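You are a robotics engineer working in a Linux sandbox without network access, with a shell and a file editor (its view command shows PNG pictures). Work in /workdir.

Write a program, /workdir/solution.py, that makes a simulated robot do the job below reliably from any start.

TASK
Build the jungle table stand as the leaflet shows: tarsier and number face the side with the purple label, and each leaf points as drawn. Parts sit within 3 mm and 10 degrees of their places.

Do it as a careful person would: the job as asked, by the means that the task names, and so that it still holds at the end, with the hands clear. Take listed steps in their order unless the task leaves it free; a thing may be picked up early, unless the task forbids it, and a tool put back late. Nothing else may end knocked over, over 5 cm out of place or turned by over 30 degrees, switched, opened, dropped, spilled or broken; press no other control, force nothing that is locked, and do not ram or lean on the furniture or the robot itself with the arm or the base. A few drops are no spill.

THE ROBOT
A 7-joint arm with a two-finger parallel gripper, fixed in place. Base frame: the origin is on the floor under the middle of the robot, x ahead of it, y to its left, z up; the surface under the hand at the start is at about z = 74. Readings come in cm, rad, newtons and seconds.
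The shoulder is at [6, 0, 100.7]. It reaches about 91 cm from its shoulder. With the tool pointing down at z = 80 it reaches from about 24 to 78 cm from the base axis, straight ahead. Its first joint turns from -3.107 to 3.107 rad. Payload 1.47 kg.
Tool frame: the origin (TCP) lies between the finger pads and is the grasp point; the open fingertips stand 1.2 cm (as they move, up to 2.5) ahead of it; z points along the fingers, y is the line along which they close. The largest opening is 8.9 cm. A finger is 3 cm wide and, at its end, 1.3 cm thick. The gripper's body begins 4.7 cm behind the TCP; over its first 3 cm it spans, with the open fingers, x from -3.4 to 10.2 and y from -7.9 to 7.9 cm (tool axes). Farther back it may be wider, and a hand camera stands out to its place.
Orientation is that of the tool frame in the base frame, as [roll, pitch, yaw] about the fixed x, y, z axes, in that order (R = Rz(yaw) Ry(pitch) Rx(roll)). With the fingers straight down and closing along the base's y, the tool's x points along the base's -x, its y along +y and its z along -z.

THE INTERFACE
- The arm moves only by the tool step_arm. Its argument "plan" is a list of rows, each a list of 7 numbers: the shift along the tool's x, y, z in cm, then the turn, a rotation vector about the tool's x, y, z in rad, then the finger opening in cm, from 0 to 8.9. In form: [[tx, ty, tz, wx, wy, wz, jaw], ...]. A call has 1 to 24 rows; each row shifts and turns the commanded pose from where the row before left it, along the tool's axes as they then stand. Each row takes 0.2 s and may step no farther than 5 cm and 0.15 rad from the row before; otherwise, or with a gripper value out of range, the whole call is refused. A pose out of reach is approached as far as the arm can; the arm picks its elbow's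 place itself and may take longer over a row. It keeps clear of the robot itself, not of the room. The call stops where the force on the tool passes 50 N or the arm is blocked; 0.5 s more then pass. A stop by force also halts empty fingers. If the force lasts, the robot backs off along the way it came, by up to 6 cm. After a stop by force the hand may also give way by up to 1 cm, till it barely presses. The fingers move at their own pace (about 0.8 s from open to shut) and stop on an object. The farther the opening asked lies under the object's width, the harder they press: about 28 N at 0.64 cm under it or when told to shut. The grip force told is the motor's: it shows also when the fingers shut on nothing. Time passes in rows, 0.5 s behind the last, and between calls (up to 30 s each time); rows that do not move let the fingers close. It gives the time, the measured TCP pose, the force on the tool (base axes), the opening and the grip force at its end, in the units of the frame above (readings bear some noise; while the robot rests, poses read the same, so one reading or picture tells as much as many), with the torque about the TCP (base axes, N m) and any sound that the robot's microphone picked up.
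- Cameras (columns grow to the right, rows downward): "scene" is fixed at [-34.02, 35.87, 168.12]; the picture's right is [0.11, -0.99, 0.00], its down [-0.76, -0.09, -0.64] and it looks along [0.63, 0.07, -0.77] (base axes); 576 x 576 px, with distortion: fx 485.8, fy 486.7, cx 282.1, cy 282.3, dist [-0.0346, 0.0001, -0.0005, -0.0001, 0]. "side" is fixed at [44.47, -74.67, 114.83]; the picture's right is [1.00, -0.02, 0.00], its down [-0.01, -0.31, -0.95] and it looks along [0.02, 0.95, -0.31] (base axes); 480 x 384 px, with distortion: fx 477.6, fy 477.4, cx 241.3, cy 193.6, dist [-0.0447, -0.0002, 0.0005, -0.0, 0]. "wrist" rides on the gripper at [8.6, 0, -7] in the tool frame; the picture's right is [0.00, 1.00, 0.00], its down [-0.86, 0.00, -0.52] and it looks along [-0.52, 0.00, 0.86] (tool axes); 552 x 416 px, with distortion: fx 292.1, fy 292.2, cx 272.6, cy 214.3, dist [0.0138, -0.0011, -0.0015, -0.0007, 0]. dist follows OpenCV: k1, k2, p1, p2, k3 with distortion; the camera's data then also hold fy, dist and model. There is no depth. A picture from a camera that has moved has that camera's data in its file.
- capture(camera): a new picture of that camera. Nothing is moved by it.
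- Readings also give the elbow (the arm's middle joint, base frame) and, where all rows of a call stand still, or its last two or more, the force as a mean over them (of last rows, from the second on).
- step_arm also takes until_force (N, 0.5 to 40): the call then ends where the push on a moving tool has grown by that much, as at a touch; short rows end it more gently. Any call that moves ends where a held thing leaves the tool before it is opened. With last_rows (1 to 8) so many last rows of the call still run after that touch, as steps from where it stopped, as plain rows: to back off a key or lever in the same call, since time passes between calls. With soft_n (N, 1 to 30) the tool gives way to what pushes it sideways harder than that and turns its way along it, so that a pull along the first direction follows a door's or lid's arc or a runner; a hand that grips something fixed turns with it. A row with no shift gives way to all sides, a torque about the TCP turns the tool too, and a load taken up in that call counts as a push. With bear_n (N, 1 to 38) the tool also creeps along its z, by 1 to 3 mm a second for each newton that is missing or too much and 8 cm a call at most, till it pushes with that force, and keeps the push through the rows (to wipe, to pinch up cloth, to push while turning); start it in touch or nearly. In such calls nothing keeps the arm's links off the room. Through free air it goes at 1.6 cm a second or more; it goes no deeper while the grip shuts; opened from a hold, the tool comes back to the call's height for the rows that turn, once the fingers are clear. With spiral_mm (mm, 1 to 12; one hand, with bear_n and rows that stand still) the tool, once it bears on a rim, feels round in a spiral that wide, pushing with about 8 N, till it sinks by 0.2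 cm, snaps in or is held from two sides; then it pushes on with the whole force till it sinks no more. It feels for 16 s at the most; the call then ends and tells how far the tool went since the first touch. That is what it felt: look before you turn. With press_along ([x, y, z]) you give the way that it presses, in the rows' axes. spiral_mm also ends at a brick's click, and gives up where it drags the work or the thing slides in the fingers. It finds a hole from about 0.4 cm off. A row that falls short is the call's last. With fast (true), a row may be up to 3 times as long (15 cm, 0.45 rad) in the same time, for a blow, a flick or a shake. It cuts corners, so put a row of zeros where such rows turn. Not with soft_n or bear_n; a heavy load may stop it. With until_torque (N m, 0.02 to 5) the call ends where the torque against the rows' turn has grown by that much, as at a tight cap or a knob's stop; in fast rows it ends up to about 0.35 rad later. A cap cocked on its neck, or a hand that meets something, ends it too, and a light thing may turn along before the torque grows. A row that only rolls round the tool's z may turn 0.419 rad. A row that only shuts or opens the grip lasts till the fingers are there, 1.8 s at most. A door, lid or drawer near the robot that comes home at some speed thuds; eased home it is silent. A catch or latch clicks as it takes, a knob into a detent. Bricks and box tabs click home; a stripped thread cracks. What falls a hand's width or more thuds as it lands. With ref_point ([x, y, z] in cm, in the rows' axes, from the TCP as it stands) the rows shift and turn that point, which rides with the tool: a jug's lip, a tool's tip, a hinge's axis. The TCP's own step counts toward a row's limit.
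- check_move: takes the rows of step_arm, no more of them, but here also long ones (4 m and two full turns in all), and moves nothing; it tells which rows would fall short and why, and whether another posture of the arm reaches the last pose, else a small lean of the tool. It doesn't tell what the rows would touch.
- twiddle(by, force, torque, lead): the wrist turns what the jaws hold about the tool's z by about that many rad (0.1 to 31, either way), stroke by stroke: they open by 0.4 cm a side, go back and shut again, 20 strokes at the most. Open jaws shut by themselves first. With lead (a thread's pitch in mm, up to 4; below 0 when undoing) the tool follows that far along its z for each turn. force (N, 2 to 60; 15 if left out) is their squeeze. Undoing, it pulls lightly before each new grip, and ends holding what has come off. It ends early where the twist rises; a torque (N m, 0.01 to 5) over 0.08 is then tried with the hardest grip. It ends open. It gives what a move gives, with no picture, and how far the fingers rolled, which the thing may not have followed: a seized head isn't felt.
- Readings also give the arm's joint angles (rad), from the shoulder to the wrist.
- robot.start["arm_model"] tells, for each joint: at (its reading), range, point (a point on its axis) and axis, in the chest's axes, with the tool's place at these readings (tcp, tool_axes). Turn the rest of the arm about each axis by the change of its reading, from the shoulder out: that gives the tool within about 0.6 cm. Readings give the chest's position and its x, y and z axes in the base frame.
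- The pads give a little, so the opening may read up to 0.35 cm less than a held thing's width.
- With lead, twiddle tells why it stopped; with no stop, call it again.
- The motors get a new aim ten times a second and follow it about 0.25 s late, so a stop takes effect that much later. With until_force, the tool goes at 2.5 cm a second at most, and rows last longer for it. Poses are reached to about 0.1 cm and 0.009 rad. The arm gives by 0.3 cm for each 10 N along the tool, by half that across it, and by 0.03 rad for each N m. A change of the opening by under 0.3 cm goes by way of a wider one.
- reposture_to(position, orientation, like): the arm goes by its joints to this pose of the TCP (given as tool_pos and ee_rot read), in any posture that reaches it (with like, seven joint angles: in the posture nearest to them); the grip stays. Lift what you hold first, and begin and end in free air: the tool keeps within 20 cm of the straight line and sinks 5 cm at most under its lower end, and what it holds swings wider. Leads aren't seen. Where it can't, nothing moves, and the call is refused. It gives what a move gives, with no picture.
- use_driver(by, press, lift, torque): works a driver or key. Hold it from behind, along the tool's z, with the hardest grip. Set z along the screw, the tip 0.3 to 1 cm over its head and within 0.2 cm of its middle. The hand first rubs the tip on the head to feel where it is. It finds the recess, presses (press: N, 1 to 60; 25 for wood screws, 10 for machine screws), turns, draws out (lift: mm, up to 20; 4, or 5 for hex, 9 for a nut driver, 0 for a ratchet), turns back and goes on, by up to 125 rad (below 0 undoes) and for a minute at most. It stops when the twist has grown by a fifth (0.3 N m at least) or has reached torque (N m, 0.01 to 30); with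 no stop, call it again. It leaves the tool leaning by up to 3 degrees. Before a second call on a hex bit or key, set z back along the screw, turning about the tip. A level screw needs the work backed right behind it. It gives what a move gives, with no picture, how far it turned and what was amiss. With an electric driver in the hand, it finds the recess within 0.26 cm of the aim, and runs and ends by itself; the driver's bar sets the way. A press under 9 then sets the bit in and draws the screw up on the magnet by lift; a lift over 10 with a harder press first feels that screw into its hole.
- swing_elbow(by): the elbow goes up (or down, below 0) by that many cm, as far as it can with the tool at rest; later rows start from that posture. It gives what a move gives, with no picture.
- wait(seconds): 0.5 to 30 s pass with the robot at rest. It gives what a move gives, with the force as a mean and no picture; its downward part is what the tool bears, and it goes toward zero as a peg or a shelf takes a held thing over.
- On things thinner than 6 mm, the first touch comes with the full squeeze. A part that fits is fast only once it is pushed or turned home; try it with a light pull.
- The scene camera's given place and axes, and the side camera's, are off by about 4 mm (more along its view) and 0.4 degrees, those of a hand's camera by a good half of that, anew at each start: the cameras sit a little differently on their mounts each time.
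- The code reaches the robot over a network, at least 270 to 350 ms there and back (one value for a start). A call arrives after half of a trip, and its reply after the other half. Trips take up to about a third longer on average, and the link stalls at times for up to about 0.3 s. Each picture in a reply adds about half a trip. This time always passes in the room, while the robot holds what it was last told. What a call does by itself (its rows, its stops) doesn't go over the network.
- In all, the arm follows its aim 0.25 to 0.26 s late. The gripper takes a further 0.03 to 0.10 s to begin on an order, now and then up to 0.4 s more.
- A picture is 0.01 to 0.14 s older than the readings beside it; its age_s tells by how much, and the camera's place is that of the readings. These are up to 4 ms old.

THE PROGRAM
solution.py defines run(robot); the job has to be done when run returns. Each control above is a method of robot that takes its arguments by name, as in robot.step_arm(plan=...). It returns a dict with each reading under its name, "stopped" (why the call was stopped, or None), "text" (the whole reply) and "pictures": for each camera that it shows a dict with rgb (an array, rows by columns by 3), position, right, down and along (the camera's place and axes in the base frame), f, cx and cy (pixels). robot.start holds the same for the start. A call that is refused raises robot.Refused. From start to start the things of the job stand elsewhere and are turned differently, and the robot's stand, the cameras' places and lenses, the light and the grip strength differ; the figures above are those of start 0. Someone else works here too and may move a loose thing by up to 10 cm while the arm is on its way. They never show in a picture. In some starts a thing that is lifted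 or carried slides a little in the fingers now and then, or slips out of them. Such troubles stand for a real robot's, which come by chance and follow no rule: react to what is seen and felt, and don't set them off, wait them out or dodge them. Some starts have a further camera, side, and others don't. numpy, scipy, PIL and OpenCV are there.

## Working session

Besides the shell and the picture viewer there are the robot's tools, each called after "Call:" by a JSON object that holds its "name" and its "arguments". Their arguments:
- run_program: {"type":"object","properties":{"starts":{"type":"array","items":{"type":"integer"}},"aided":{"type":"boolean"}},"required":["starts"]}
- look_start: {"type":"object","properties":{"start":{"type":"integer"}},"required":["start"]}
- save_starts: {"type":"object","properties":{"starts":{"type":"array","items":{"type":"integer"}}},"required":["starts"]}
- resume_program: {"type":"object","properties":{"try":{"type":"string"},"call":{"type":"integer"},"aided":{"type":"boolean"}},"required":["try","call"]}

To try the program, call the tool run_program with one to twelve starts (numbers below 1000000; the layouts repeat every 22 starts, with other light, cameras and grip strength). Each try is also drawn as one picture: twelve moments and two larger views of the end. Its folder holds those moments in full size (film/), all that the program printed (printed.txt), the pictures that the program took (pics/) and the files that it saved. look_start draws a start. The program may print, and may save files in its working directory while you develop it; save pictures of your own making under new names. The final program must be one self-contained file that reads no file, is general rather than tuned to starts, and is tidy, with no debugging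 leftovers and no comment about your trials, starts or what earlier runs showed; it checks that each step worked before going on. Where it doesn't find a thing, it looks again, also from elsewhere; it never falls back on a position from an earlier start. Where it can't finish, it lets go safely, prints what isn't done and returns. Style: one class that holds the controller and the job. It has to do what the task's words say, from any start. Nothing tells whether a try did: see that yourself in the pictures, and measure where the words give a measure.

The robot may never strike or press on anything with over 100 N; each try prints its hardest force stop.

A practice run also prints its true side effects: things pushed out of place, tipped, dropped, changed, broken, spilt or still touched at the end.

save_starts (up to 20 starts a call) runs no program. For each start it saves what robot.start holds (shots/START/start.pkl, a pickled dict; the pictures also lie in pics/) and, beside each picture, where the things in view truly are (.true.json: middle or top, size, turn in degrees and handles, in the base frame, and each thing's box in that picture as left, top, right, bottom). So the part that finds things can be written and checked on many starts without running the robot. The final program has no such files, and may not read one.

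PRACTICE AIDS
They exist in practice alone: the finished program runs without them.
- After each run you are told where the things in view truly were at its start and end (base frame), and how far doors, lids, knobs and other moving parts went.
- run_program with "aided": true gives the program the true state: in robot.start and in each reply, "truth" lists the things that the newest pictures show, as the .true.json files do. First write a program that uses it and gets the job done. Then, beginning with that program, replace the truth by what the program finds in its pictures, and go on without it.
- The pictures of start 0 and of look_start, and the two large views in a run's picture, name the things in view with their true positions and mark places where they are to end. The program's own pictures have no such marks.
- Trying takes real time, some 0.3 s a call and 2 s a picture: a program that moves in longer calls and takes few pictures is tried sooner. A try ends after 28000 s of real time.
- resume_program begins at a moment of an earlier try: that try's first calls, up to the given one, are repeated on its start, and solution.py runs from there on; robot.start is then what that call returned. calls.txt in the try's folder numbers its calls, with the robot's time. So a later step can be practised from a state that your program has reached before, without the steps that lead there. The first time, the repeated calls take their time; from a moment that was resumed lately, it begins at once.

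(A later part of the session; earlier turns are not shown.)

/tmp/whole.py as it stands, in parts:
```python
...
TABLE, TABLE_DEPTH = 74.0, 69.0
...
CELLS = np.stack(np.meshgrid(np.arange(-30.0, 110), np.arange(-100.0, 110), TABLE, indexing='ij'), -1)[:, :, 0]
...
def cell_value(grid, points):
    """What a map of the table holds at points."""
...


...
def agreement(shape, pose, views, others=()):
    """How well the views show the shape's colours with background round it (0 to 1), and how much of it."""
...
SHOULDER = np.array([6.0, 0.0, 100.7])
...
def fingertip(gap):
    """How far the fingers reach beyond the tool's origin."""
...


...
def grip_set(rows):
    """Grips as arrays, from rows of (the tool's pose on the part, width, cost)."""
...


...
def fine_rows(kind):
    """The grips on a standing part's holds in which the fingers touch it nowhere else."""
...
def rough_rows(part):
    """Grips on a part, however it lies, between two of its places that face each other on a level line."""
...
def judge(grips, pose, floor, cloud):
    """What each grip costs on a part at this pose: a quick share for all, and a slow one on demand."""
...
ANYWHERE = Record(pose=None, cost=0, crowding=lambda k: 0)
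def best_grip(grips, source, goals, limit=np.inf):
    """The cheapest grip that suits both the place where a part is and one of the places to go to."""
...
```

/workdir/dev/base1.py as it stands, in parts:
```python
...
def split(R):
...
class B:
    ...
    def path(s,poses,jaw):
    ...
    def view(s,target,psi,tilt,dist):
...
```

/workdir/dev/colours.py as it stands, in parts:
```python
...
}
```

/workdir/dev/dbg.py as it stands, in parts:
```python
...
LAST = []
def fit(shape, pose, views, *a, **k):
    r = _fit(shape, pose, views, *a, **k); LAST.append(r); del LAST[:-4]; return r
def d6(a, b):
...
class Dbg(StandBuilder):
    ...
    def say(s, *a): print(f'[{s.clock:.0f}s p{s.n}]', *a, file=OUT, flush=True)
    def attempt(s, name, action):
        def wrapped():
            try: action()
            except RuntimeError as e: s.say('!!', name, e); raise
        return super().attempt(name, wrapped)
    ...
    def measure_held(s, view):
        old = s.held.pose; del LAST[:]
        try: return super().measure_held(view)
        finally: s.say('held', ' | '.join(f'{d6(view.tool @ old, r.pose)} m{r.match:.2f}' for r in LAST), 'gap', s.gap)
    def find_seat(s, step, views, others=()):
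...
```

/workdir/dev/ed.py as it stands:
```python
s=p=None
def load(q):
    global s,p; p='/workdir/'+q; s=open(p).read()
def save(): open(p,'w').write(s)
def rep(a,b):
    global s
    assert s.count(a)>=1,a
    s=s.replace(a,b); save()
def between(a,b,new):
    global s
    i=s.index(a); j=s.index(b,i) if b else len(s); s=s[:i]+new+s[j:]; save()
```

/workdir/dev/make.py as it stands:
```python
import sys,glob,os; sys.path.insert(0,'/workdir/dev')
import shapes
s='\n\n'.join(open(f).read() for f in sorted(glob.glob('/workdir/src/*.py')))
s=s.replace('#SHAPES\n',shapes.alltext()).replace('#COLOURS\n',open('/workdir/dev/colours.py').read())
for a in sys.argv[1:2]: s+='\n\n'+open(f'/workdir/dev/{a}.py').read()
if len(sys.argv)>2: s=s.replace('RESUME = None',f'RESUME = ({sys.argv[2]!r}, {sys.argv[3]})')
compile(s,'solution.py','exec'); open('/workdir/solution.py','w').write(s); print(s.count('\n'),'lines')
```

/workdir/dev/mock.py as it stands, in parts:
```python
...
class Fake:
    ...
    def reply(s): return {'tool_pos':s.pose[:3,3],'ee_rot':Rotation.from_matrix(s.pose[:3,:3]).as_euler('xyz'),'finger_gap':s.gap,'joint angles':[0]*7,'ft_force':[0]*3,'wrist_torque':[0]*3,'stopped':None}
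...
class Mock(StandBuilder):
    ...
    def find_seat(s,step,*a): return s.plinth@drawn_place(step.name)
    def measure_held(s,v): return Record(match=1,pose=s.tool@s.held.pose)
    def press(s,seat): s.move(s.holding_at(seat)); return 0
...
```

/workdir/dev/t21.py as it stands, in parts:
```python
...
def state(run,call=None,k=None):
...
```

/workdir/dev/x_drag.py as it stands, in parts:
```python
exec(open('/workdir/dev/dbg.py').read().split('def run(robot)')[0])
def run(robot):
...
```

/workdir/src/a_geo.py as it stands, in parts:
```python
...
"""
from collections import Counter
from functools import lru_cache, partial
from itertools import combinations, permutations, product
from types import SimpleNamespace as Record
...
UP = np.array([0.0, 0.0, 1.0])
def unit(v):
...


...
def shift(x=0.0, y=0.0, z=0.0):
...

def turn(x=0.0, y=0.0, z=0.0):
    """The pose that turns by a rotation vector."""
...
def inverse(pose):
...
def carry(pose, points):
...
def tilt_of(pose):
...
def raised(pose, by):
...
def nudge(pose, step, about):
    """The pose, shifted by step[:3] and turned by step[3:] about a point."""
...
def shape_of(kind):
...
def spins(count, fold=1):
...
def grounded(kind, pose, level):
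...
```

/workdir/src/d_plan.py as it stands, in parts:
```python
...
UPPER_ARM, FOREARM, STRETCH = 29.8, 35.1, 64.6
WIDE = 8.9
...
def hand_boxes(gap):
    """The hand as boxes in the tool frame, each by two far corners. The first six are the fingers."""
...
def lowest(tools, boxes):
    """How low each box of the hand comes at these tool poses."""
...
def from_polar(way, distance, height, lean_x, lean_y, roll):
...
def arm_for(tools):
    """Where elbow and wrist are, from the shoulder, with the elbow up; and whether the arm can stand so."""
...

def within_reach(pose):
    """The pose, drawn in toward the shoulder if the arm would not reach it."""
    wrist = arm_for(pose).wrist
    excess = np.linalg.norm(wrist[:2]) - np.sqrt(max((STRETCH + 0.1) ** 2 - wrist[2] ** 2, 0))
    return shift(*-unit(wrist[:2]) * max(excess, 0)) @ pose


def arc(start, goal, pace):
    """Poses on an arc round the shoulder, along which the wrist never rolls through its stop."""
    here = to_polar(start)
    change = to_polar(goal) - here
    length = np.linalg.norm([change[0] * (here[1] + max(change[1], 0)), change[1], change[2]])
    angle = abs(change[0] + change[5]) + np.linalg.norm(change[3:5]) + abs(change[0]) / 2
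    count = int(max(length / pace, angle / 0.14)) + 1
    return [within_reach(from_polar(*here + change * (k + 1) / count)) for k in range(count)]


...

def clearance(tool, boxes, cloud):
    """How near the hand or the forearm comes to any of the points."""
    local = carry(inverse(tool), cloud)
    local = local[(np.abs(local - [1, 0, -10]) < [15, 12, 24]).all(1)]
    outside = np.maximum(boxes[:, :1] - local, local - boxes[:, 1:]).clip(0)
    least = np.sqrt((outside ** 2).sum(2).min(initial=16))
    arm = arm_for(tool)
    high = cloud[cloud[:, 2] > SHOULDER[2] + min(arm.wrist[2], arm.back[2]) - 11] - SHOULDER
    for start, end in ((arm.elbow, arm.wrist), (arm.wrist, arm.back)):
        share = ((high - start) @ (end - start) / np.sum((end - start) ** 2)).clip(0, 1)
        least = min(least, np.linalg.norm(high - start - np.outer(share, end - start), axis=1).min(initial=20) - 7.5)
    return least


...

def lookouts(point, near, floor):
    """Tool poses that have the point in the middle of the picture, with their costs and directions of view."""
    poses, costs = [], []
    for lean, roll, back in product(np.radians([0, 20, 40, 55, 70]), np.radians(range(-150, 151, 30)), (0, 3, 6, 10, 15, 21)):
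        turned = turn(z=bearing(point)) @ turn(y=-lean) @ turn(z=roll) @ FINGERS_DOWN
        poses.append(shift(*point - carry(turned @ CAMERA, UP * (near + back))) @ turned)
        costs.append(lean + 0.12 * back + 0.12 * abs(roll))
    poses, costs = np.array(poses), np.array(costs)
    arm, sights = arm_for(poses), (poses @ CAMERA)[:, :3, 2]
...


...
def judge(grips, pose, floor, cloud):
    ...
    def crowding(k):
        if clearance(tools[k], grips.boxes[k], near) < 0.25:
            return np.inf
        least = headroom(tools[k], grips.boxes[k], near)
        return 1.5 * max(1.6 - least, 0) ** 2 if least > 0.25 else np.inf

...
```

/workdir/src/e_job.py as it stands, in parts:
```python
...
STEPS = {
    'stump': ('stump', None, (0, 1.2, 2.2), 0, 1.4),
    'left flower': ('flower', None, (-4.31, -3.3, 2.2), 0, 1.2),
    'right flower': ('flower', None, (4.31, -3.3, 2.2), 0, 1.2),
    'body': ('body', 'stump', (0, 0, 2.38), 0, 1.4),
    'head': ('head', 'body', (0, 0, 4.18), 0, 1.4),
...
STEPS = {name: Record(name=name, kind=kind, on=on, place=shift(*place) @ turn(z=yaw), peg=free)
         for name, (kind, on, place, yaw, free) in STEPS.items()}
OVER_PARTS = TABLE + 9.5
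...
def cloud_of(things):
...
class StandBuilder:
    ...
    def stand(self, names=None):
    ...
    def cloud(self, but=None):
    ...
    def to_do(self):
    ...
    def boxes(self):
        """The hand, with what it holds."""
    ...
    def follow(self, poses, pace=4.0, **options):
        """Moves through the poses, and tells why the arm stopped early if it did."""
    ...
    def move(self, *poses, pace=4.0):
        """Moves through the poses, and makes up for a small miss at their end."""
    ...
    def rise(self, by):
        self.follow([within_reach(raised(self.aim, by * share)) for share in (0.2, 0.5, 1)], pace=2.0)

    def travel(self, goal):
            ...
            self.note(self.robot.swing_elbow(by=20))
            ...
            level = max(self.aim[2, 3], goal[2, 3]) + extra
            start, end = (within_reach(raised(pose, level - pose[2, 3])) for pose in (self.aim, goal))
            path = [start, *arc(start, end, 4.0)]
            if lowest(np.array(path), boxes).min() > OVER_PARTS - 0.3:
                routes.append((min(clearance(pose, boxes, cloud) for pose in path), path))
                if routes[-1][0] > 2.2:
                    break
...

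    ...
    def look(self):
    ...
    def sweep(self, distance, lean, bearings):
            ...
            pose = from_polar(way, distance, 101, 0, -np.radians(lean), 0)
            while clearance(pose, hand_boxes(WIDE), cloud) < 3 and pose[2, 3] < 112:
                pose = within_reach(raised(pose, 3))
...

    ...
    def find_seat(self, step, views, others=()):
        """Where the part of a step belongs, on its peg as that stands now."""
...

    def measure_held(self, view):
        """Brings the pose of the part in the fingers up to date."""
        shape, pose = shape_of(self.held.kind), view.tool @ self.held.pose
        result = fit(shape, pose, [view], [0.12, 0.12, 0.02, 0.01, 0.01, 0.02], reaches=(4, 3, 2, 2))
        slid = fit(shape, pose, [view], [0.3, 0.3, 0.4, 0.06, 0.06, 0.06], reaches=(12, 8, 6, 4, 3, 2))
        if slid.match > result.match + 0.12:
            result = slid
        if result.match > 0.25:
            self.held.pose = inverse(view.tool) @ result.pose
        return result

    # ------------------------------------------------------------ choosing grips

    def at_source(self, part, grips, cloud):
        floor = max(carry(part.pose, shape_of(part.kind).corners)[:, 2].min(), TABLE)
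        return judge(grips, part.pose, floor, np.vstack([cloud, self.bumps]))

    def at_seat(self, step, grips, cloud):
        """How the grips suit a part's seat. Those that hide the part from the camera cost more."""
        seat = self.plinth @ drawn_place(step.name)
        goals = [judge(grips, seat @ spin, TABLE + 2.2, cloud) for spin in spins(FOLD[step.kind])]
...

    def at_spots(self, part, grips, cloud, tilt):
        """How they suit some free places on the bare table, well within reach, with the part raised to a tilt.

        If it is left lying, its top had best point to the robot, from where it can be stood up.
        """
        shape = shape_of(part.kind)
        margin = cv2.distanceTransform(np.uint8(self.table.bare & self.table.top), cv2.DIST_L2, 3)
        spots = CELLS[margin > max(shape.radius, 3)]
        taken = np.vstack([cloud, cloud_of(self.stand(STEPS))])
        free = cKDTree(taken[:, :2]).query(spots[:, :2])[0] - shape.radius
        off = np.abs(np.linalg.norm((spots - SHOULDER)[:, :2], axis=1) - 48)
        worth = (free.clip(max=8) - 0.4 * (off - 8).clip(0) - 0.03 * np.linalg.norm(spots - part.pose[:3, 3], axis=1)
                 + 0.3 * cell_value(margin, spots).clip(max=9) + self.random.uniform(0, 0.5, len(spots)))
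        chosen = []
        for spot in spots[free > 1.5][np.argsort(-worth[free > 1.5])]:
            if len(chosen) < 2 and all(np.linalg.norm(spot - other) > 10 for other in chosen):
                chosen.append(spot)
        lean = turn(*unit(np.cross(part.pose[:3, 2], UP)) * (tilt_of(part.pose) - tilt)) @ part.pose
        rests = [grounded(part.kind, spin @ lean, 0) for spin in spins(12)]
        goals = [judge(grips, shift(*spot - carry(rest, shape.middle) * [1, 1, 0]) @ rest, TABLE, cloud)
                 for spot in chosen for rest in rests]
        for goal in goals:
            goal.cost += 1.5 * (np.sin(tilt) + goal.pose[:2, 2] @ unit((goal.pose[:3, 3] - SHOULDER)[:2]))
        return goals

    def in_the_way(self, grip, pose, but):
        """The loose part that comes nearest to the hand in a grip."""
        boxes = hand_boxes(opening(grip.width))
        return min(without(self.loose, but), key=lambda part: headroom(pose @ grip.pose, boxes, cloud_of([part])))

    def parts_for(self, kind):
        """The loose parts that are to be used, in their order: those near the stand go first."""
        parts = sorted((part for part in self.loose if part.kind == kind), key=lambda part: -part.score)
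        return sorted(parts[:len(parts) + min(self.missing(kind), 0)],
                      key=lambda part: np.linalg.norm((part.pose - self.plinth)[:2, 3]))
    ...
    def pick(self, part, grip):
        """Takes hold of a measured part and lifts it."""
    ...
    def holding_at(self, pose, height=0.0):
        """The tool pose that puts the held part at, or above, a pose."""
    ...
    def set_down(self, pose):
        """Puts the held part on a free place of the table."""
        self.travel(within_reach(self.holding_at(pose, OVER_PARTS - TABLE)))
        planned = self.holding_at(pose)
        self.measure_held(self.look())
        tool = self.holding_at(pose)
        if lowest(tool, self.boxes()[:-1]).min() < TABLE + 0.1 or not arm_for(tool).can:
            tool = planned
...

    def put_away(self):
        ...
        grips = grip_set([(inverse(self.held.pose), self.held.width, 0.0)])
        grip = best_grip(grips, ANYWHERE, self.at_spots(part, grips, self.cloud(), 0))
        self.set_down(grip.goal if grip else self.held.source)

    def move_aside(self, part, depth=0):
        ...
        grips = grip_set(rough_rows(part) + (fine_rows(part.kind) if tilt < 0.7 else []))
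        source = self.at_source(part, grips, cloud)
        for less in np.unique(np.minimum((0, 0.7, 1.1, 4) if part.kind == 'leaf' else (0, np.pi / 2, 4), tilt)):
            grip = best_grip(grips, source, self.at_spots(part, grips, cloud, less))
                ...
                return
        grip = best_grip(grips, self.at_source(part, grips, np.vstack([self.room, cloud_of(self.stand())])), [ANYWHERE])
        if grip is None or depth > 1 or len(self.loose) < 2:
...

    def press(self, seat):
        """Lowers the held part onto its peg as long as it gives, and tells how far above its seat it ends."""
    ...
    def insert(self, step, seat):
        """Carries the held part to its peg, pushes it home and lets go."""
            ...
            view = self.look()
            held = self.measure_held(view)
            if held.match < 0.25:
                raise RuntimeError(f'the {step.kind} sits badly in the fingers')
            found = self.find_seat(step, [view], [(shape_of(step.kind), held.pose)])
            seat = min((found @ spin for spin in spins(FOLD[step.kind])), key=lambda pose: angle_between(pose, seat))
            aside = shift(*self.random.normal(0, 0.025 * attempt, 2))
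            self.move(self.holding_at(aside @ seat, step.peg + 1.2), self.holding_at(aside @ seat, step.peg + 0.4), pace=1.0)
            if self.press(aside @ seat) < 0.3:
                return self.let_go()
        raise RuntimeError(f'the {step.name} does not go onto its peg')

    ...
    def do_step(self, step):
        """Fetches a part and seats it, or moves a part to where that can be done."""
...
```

View /workdir/v/a.jpg

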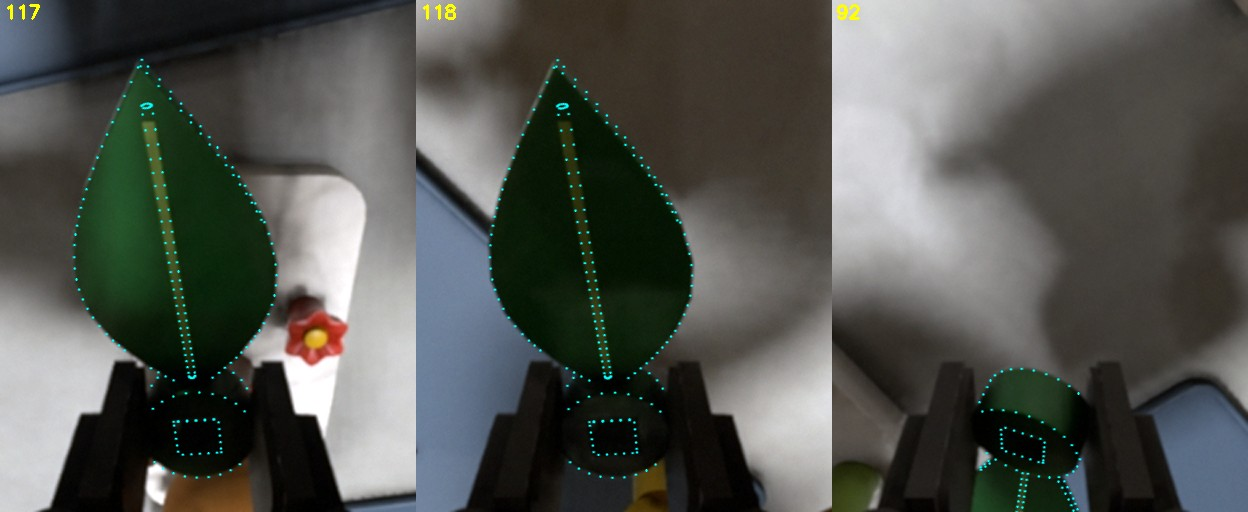

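```bash
cd /workdir; grep -n "" runs/024_start21/trace.txt | sed -n '/right ear/,$p' | cut -c1-150 | grep -v "=====\|front" | head -48; grep -A14 "===== left ear" runs/024_start3/trace.txt | grep -v "=====\|front" | cut -c1-150 | head -30
```

```text
67:[473s p61] measured ear 0.80 [ 26.91 -49.31  74.66] yaw -53 tilt 92 loose 11
68:[473s p61] aside ear 0
69:[473s p61] grip w3.0532624202122247 cost 3.08 [0.49 2.05 1.46] pitch 92 q [-1.11  0.39 -0.08  1.89  0.04  0.86 -0.02]
70:[488s p62] STOP stopped in row 12: the force on the tool changed by as much as was ask [-0.8 -0.9  0.9] [25.97, -50.56, 77.27]
71:[491s p62] bump [-0.9  -0.8   1.3   0.01 -0.04  0.  ] None
72:[491s p62] !! right ear the fingers met something beside the ear
75:[504s p64] measured ear 0.88 [ 26.92 -49.28  74.64] yaw -54 tilt 91 loose 11
76:[504s p64] aside ear 0
77:[504s p64] grip w1.3633184665198428 cost 6.06 [-0.74  2.2   3.83] pitch 34 q [-1.12  0.43 -0.08  1.78  0.04  0.93 -0.02]
78:[525s p65] gap 0.01 22.8
79:[526s p65] !! right ear the fingers did not close on the ear as they should
82:[545s p67] measured ear 0.93 [ 28.18 -48.94  74.59] yaw -100 tilt 90 loose 11
83:[545s p67] aside ear 0
84:[545s p67] grip w2.0692674133985847 cost 5.75 [-0.08  2.33  3.25] pitch 70 q [-1.24  0.42  0.05  1.79 -0.03  0.93  0.02]
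85:[566s p68] gap 0.0 22.6
86:[568s p68] !! right ear the fingers did not close on the ear as they should
89:[594s p72] measured ear 0.86 [ 28.76 -46.09  75.28] yaw 52 tilt 95 loose 11
90:[594s p72] aside ear 0
91:[594s p72] grip w1.5297982893439865 cost 2.80 [ 2.43  0.62 -0.12] pitch 95 q [-1.24  0.25  0.07  2.03 -0.02  0.86  2.06]
92:[617s p73] gap 1.33 27.6
93:[619s p73] set down [ 45.39 -19.5   75.17] tilt 90
94:[624s p74] held [-0.01  0.04  0.14] [0.1 0.2 0. ] m0.21 | [ 0.01 -0.23  0.3 ] [-4.6  2.4  5.9] m0.52 gap 1.33
95:[628s p74] STOP stopped in row 8: the force on the tool changed by as much as was aske [-0.8  0.2  0. ] [45.64, -19.77, 77.63]
98:[642s p76] measured ear 0.83 [ 45.56 -19.47  75.05] yaw -17 tilt 96 loose 11
99:[642s p76] aside ear 0
100:[642s p76] grip w1.2831050451513635 cost 1.97 [ 2.49 -0.03  1.26] pitch 96 q [-1.08  0.05  0.67  2.3  -0.04  0.81 -0.96]
101:[660s p77] gap 1.28 28.5
102:[662s p77] set down [ 42.42 -19.41  75.03] tilt 90
103:[664s p78] held [0.01 0.   0.16] [ 0.1  0.2 -0. ] m0.60 | [ 0.36  0.   -0.08] [ 0.1 -6.4  0. ] m0.78 gap 1.28
104:[669s p78] STOP stopped in row 8: the force on the tool changed by as much as was aske [-1.1  0.2  0.4] [41.5, -19.11, 77.31]
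107:[682s p80] measured ear 0.92 [ 42.05 -19.24  75.14] yaw -17 tilt 98 loose 11
108:[682s p80] aside ear 0
109:[682s p80] grip w1.283257586247056 cost 1.94 [ 2.49 -0.03  1.19] pitch 98 q [-0.94 -0.09  0.51  2.44  0.06  0.8  -1.54]
110:[702s p81] gap 1.3 28.0
111:[703s p81] set down [ 43.41 -19.42  75.03] tilt 90
112:[706s p82] held [ 0.01 -0.01  0.19] [-0.1  0.2  0. ] m0.65 | [-0.41 -0.02  0.45] [ 0.1  7.  -0.1] m0.68 gap 1.3
113:[711s p82] STOP stopped in row 9: the force on the tool changed by as much as was aske [ 0.3 -0.6  0.8] [42.42, -19.18, 77.53]
116:[724s p84] measured ear 0.92 [ 43.28 -19.4   75.17] yaw -17 tilt 99 loose 11
117:[724s p84] aside ear 0
118:[724s p84] grip w1.2985956349359968 cost 1.95 [ 2.49 -0.05  1.11] pitch 99 q [-1.04 -0.08  0.62  2.42  0.06  0.79 -1.55]
119:[743s p85] gap 1.31 28.1
120:[744s p85] set down [ 44.41 -19.43  75.04] tilt 90
121:[747s p86] held [0.01 0.01 0.07] [ 0.1 -0.1 -0. ] m0.67 | [ 0.2  -0.01 -0.1 ] [ 0.2 -2.6 -0.8] m0.82 gap 1.31
122:[752s p86] STOP stopped in row 8: the force on the tool changed by as much as was aske [-0.1  0.8  0.2] [43.33, -19.2, 77.55]
125:[767s p88] measured ear 0.82 [ 44.03 -19.4   75.04] yaw -16 tilt 96 loose 11
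126:[767s p88] aside ear 0
127:[767s p88] grip w1.3037724103772579 cost 1.95 [ 2.5  -0.06  1.26] pitch 96 q [-1.03  0.06  0.56  2.28 -0.04  0.81  0.03]
128:[784s p89] gap 1.32 27.7
[378s p53] measured ear 0.89 [ 27.61 -35.52  74.03] yaw -178 tilt 1 loose 12
[378s p53] grip w1.25 cost 1.35 [0.  0.  3.3] pitch 0 q [-1.03  0.04  0.01  2.37 -0.    0.73  0.01]
[393s p54] gap 1.31 28.2
[404s p55] held [ 0.1 -0.   0. ] [-0.  -0.3  0. ] m0.76 | [ 0.1  -0.   -0.01] [-0.  -0.9  0.2] m0.73 gap 1.31
[404s p55] stand [-0.    0.02  0.04] [-0.2 -0.2 -0.1] m0.54 m0.57
[404s p55]   seat [-0.06  0.07  0.01] [ 0.   0.  -0.4]
[408s p55] press left 0.11 [0.06 0.  ] [ 0.3 -0.5  0.9]
[411s p56] check [0.01 0.04 0.04] [-0.2  0.   1.3] m0.74 True True
[424s p58] measured ear 0.76 [ 28.32 -42.72  75.92] yaw 84 tilt 132 loose 11
[424s p58] aside ear 0
[424s p58] grip w1.2976209502497227 cost 3.52 [2.37 0.02 0.42] pitch 102 q [-0.9   0.22 -0.17  2.14  0.05  0.79 -1.58]
```

```bash
cd /workdir; python3 - <<'P'
import sys; sys.path.insert(0,'dev')
from ed import *
load('src/e_job.py')
between('    def measure_held(self, view):','    # ------------------------------------------------------------ choosing grips',
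'''    def measure_held(self, view):
        """Brings the pose of the part in the fingers up to date. It may have slid or turned in them."""
        shape, pose = shape_of(self.held.kind), view.tool @ self.held.pose
        result = fit(shape, pose, [view], [0.12, 0.12, 0.02, 0.01, 0.01, 0.02], reaches=(4, 3, 2, 2))
        starts = [pose]
        if result.match < 0.45:
            pads = carry(view.tool, fingertip(self.gap) * UP)
            starts += [raised(pose, -0.5), raised(pose, -1)]
            for angle in (-0.3, -0.2, -0.13, -0.07, 0.07, 0.13, 0.2, 0.3):
                starts += [pose @ turn(z=angle), nudge(pose, np.r_[0, 0, 0, angle * view.tool[:3, 1]], pads)]
        slid = max((fit(shape, start, [view], [0.3, 0.3, 0.4, 0.06, 0.06, 0.06], reaches=(12, 8, 6, 4, 3, 2))
                    for start in starts), key=lambda guess: guess.match)
        if slid.match > max(result.match + 0.12, 0.3 + 2 / (slid.seen + 1)):
            result = slid
        if result.match > 0.25:
            self.held.pose = inverse(view.tool) @ result.pose
        elif agreement(shape, pose, [view]).inside < 0.6:
            raise RuntimeError(f'the {self.held.kind} sits badly in the fingers')

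''')
between('    def at_spots(self, part, grips, cloud, tilt):','    def in_the_way',
'''    def at_spots(self, part, grips, cloud, tilt):
        """How they suit some free places on the bare table, well within reach, with the part raised to a tilt."""
        shape = shape_of(part.kind)
        margin = cv2.distanceTransform(np.uint8(self.table.bare & self.table.top), cv2.DIST_L2, 3)
        spots = CELLS[margin > max(shape.radius, 3)]
        taken = np.vstack([cloud, cloud_of(self.stand(STEPS))])
        free = cKDTree(taken[:, :2]).query(spots[:, :2])[0] - shape.radius
        off = np.abs(np.linalg.norm((spots - SHOULDER)[:, :2], axis=1) - 48)
        worth = (free.clip(max=8 + 6 * np.sin(tilt_of(part.pose))) - 0.4 * (off - 8).clip(0)
                 - 0.03 * np.linalg.norm(spots - part.pose[:3, 3], axis=1)
                 + 0.3 * cell_value(margin, spots).clip(max=9) + self.random.uniform(0, 0.5, len(spots)))
        chosen = []
        for spot in spots[free > 1.5][np.argsort(-worth[free > 1.5])]:
            if len(chosen) < 3 and all(np.linalg.norm(spot - other) > 10 for other in chosen):
                chosen.append(spot)
        lean = turn(*unit(np.cross(part.pose[:3, 2], UP)) * (tilt_of(part.pose) - tilt)) @ part.pose
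        rests = [grounded(part.kind, spin @ lean, 0) for spin in spins(12)]
        return [judge(grips, shift(*spot - carry(rest, shape.middle) * [1, 1, 0]) @ rest, TABLE, cloud)
                for spot in chosen for rest in rests]

    def at_stages(self, part, grips, cloud, tilt):
        """The same, with what it costs to go on from there: to the part's peg, or if it lies, to stand it up."""
        goals = [goal for goal in self.at_spots(part, grips, cloud, tilt) if np.isfinite(goal.cost).any()]
        steps = [step for step in self.to_do() if step.kind == part.kind]
        if goals and steps:
            staged = Record(kind=part.kind, pose=goals[0].pose)
            later = grip_set(fine_rows(part.kind) if tilt < 0.7 else rough_rows(staged))
            ends = self.at_seat(steps[0], later, cloud) if tilt < 0.7 else self.at_spots(staged, later, cloud, 0.2)
            for goal in goals:
                onward = best_grip(later, judge(later, goal.pose, TABLE, cloud), ends, 10)
                goal.cost += 2 * tilt + (onward.cost if onward else 12)
        return goals

''')
between('        for less in np.unique(np.minimum((0, 0.7','        grip = best_grip(grips, self.at_source(part, grips, np.vstack',
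'''        tilts = np.unique(np.minimum((0, 0.7, 1.1, 4) if part.kind == 'leaf' else (0, 0.2, np.pi / 2, 4), tilt))
        grip = best_grip(grips, self.at_source(part, grips, cloud),
                         [goal for less in tilts for goal in self.at_stages(part, grips, cloud, less)])
        if grip:
            self.pick(part, grip)
            self.set_down(grip.goal).moved = tilt < 0.7
            return
''')
rep('''        source = self.at_source(part, grips, cloud)
        tilts''','''        tilts''')
rep("grip = best_grip(grips, ANYWHERE, self.at_spots(part, grips, self.cloud(), 0))","grip = best_grip(grips, ANYWHERE, self.at_stages(part, grips, self.cloud(), 0))")
rep('''        planned = self.holding_at(pose)
        self.measure_held(self.look())
''','''        planned = self.holding_at(pose)
        with suppress(RuntimeError):
            self.measure_held(self.look())
''')
rep('''            held = self.measure_held(view)
            if held.match < 0.25:
                raise RuntimeError(f'the {step.kind} sits badly in the fingers')
            found = self.find_seat(step, [view], [(shape_of(step.kind), held.pose)])
''','''            self.measure_held(view)
            found = self.find_seat(step, [view], [(shape_of(step.kind), view.tool @ self.held.pose)])
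''')
rep('''            self.move(self.holding_at(aside @ seat, step.peg + 1.2), self.holding_at(aside @ seat, step.peg + 0.4), pace=1.0)
            if self.press(aside @ seat) < 0.3:
''','''            self.move(self.holding_at(aside @ seat, step.peg + 1), pace=1.0)
            if self.press(aside @ seat) < step.peg / 2:
''')
load('src/a_geo.py')
rep('from collections import Counter\n','from collections import Counter\nfrom contextlib import suppress\n')
load('dev/dbg.py')
rep("""for r in LAST), 'gap', s.gap)""","""for r in (LAST[0], max(LAST[1:], key=lambda r: r.match))), 'gap', s.gap)""")
rep("del LAST[:-4]","del LAST[:-30]")
rep("s.say('!!', name, e); raise","s.say('!!', name, e, *([np.array(s.joints), s.tool[:3, 3], [l for l in s.reply['text'].split('\\n') if 'short' in l]] if 'short' in str(e) else [])); raise")
load('dev/mock.py')
rep("def measure_held(s,v): return Record(match=1,pose=s.tool@s.held.pose)","def measure_held(s,v): pass")
P
cd dev; cat > t24.py <<'P'
from t21 import *
for run,k in (('024_start21',-3),('024_start3',-3)):
    m=state(run,k=k); t=time.process_time(); n=len(m.seated)
    while len(m.seated)==n and len(m.out)<6: m.do_step(m.to_do()[0])
    print(run,m.out,round(time.process_time()-t))
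P
OMP_NUM_THREADS=1 python3 t24.py
```

```text
024_start21 ['*ear(w1.5 c8.2 L10>69)t11', 'ear(w1.2 c1.6 L11>0)'] 54
024_start3 ['*ear(w1.2 c2.1 L0>0)', 'ear(w1.2 c1.6 L0>0)'] 33
```

```bash
cd /workdir/dev; OMP_NUM_THREADS=1 python3 -m cProfile -s cumtime t24.py | head -32 | cut -c1-130
```

```text
024_start21 ['*ear(w1.5 c8.2 L10>69)t11', 'ear(w1.2 c1.6 L11>0)'] 69
024_start3 ['*ear(w1.2 c2.1 L0>0)', 'ear(w1.2 c1.6 L0>0)'] 42
         29771693 function calls (29690228 primitive calls) in 112.450 seconds

   Ordered by: cumulative time

   ncalls  tottime  percall  cumtime  percall filename:lineno(function)
    384/1    0.008    0.000  112.452  112.452 {built-in method builtins.exec}
        1    0.002    0.002  112.452  112.452 t24.py:1(<module>)
        4    0.001    0.000  111.387   27.847 whole.py:1688(do_step)
        2    0.014    0.007   98.276   49.138 whole.py:1576(move_aside)
        5    0.032    0.006   95.314   19.063 whole.py:1455(at_stages)
      199    0.222    0.001   89.305    0.449 whole.py:1063(best_grip)
     4587    0.091    0.000   88.918    0.019 whole.py:1050(crowding)
121961/56984    0.118    0.000   78.164    0.001 {built-in method builtins.min}
     4273    0.019    0.000   77.165    0.018 whole.py:939(headroom)
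    25638    0.225    0.000   77.107    0.003 whole.py:941(<genexpr>)
    49316   10.477    0.000   63.091    0.001 whole.py:862(arm_for)
    26246   14.539    0.001   62.137    0.002 whole.py:925(clearance)
    21767    1.131    0.000   27.348    0.001 whole.py:894(within_reach)
   197329    8.377    0.000   25.267    0.000 numeric.py:1556(cross)
  1464958   20.810    0.000   20.810    0.000 {method 'reduce' of 'numpy.ufunc' objects}
   613633    5.846    0.000   16.853    0.000 whole.py:23(unit)
   845940    7.981    0.000   15.315    0.000 _linalg.py:2623(norm)
   592121    4.060    0.000   14.817    0.000 numeric.py:1482(moveaxis)
      419    0.607    0.001   14.576    0.035 whole.py:1038(judge)
        6    0.192    0.032   12.150    2.025 whole.py:1435(at_spots)
  1184242    5.886    0.000    8.790    0.000 numeric.py:1420(normalize_axis_tuple)
   421224    0.571    0.000    7.221    0.000 {method 'sum' of 'numpy.ndarray' objects}
   421224    0.300    0.000    6.649    0.000 _methods.py:49(_sum)
      450    1.007    0.002    6.194    0.014 whole.py:838(lowest)
    89270    0.175    0.000    5.485    0.000 {method 'min' of 'numpy.ndarray' objects}
```

```bash
cd /workdir; python3 - <<'P'
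import sys; sys.path.insert(0,'dev')
from ed import *
load('src/d_plan.py')
between('def within_reach(pose):','def arc(',
'''def within_reach(poses):
    """The poses, drawn in toward the shoulder where the arm would not reach them."""
    poses = np.array(poses)
    out, up = np.split(arm_for(poses).wrist, [2], axis=-1)
    excess = np.linalg.norm(out, axis=-1, keepdims=True) - np.sqrt(((STRETCH + 0.1) ** 2 - up ** 2).clip(0))
    poses[..., :2, 3] -= unit(out) * excess.clip(0)
    return poses


''')
rep("    return [within_reach(from_polar(*here + change * (k + 1) / count)) for k in range(count)]",
    "    return within_reach([from_polar(*here + change * k / count) for k in range(count + 1)])")
between('def clearance(tool, boxes, cloud):','def lookouts(',
'''def clearance(tools, boxes, cloud):
    """How near the hand or the forearm comes to any of the points, at any of the tool poses."""
    arm, least = arm_for(tools), 4.0
    for tool, elbow, wrist, back in zip(tools, arm.elbow, arm.wrist, arm.back):
        x, y, z = local = tool[:3, :3].T @ (cloud - tool[:3, 3]).T
        local = local[:, (np.abs(x - 1) < 15) & (np.abs(y) < 12) & (np.abs(z + 10) < 24)]
        outside = np.maximum(boxes[:, 0, :, None] - local, local - boxes[:, 1, :, None]).clip(0)
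        least = min(least, np.sqrt((outside ** 2).sum(1).min(initial=16)))
        high = cloud[cloud[:, 2] > SHOULDER[2] + min(wrist[2], back[2]) - 11] - SHOULDER
        for start, end in ((elbow, wrist), (wrist, back)):
            share = ((high - start) @ (end - start) / np.sum((end - start) ** 2)).clip(0, 1)
            least = min(least, np.linalg.norm(high - start - np.outer(share, end - start), axis=1).min(initial=20) - 7.5)
        if least <= 0:
            break
    return least


def headroom(tool, boxes, cloud):
    """The least clearance on the way straight up from a pose."""
    return clearance(within_reach([raised(tool, lift) for lift in (0, 2, 4.5, 8, 13)]), boxes, cloud)


''')
rep('''        if clearance(tools[k], grips.boxes[k], near) < 0.25:
            return np.inf
''','')
load('src/e_job.py')
rep('''            start, end = (within_reach(raised(pose, level - pose[2, 3])) for pose in (self.aim, goal))
            path = [start, *arc(start, end, 4.0)]
            if lowest(np.array(path), boxes).min() > OVER_PARTS - 0.3:
                routes.append((min(clearance(pose, boxes, cloud) for pose in path), path))
''','''            path = arc(*within_reach([raised(pose, level - pose[2, 3]) for pose in (self.aim, goal)]), 4.0)
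            if lowest(path, boxes).min() > OVER_PARTS - 0.3:
                routes.append((clearance(path, boxes, cloud), path))
''')
rep("while clearance(pose, hand_boxes(WIDE), cloud) < 3","while headroom(pose, hand_boxes(WIDE), cloud) < 3")
rep("self.follow([within_reach(raised(self.aim, by * share)) for share in (0.2, 0.5, 1)], pace=2.0)","self.follow(within_reach([raised(self.aim, by * share) for share in (0.2, 0.5, 1)]), pace=2.0)")
P
cd dev; OMP_NUM_THREADS=1 python3 t24.py; (OMP_NUM_THREADS=1 python3 mock.py "[3,21,18]" & OMP_NUM_THREADS=1 python3 mock.py "[19,2,11]"; wait) | cut -c1-400
```

```text
024_start21 ['*ear(w1.5 c8.2 L10>69)t11', 'ear(w1.2 c1.6 L11>0)'] 25
024_start3 ['*ear(w1.2 c2.1 L0>0)', 'ear(w1.2 c1.6 L0>0)'] 17
The stand is built.
S19: 17/17 pics 100 rows 3214 cpu 59 | flower(w2.8 c2.2 L10>10) *ear(w2.1 c6.1 L40>40) *leaf(w2.7 c5.1 L1>1)t21 leaf(w2.7 c3.2 L10>10) *leaf(w2.7 c3.8 L21>0) leaf(w2.7 c2.1 L0>0) cane(w1.0 c2.6 L20>20) leaf(w2.7 c2.4 L21>0)
The stand is built.
S3: 17/17 pics 100 rows 3181 cpu 80 | *ear(w2.1 c11.1 L40>1)t90 *ear(w2.1 c7.1 L60>19)t11 *leaf(w3.8 c6.5 L0>1) leaf(w2.7 c4.3 L28>10) leaf(w2.7 c2.4 L21>0) leaf(w2.7 c2.2 L0>0)
The stand is built.
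S2: 17/17 pics 92 rows 2912 cpu 34 | head(w0.6 c2.8 L0>0) ear(w1.2 c3.8 L20>20) leaf(w2.7 c2.6 L21>0) leaf(w2.7 c2.8 L4>10) *leaf(w3.8 c7.1 L20>5)
  plinth now [ 63.3 -10.3  74. ] 133.0
The stand is built.
S21: 17/17 pics 96 rows 3052 cpu 24 | leaf(w2.7 c3.2 L20>10) leaf(w2.7 c3.3 L6>10) leaf(w2.7 c2.7 L0>0) *sign(w4.8 c3.5 L40>39)
The stand is built.
S11: 17/17 pics 92 rows 2865 cpu 37 | leaf(w2.7 c3.0 L31>10) leaf(w2.7 c2.5 L0>0) leaf(w2.7 c2.5 L11>10) *cane(w2.7 c2.2 L30>30)
The stand is built.
S18: 17/17 pics 100 rows 3042 cpu 64 | *stump(w4.3 c4.1 L40>40) flower(w2.8 c2.6 L10>10) *head(w5.5 c1.8 L10>10) *leaf(w2.7 c4.8 L21>0) leaf(w2.7 c3.2 L10>10) leaf(w2.7 c2.2 L17>0) leaf(w2.7 c2.4 L4>0)
```

```bash
cd /workdir; python3 dev/make.py dbg
```

```text
1888 lines
```

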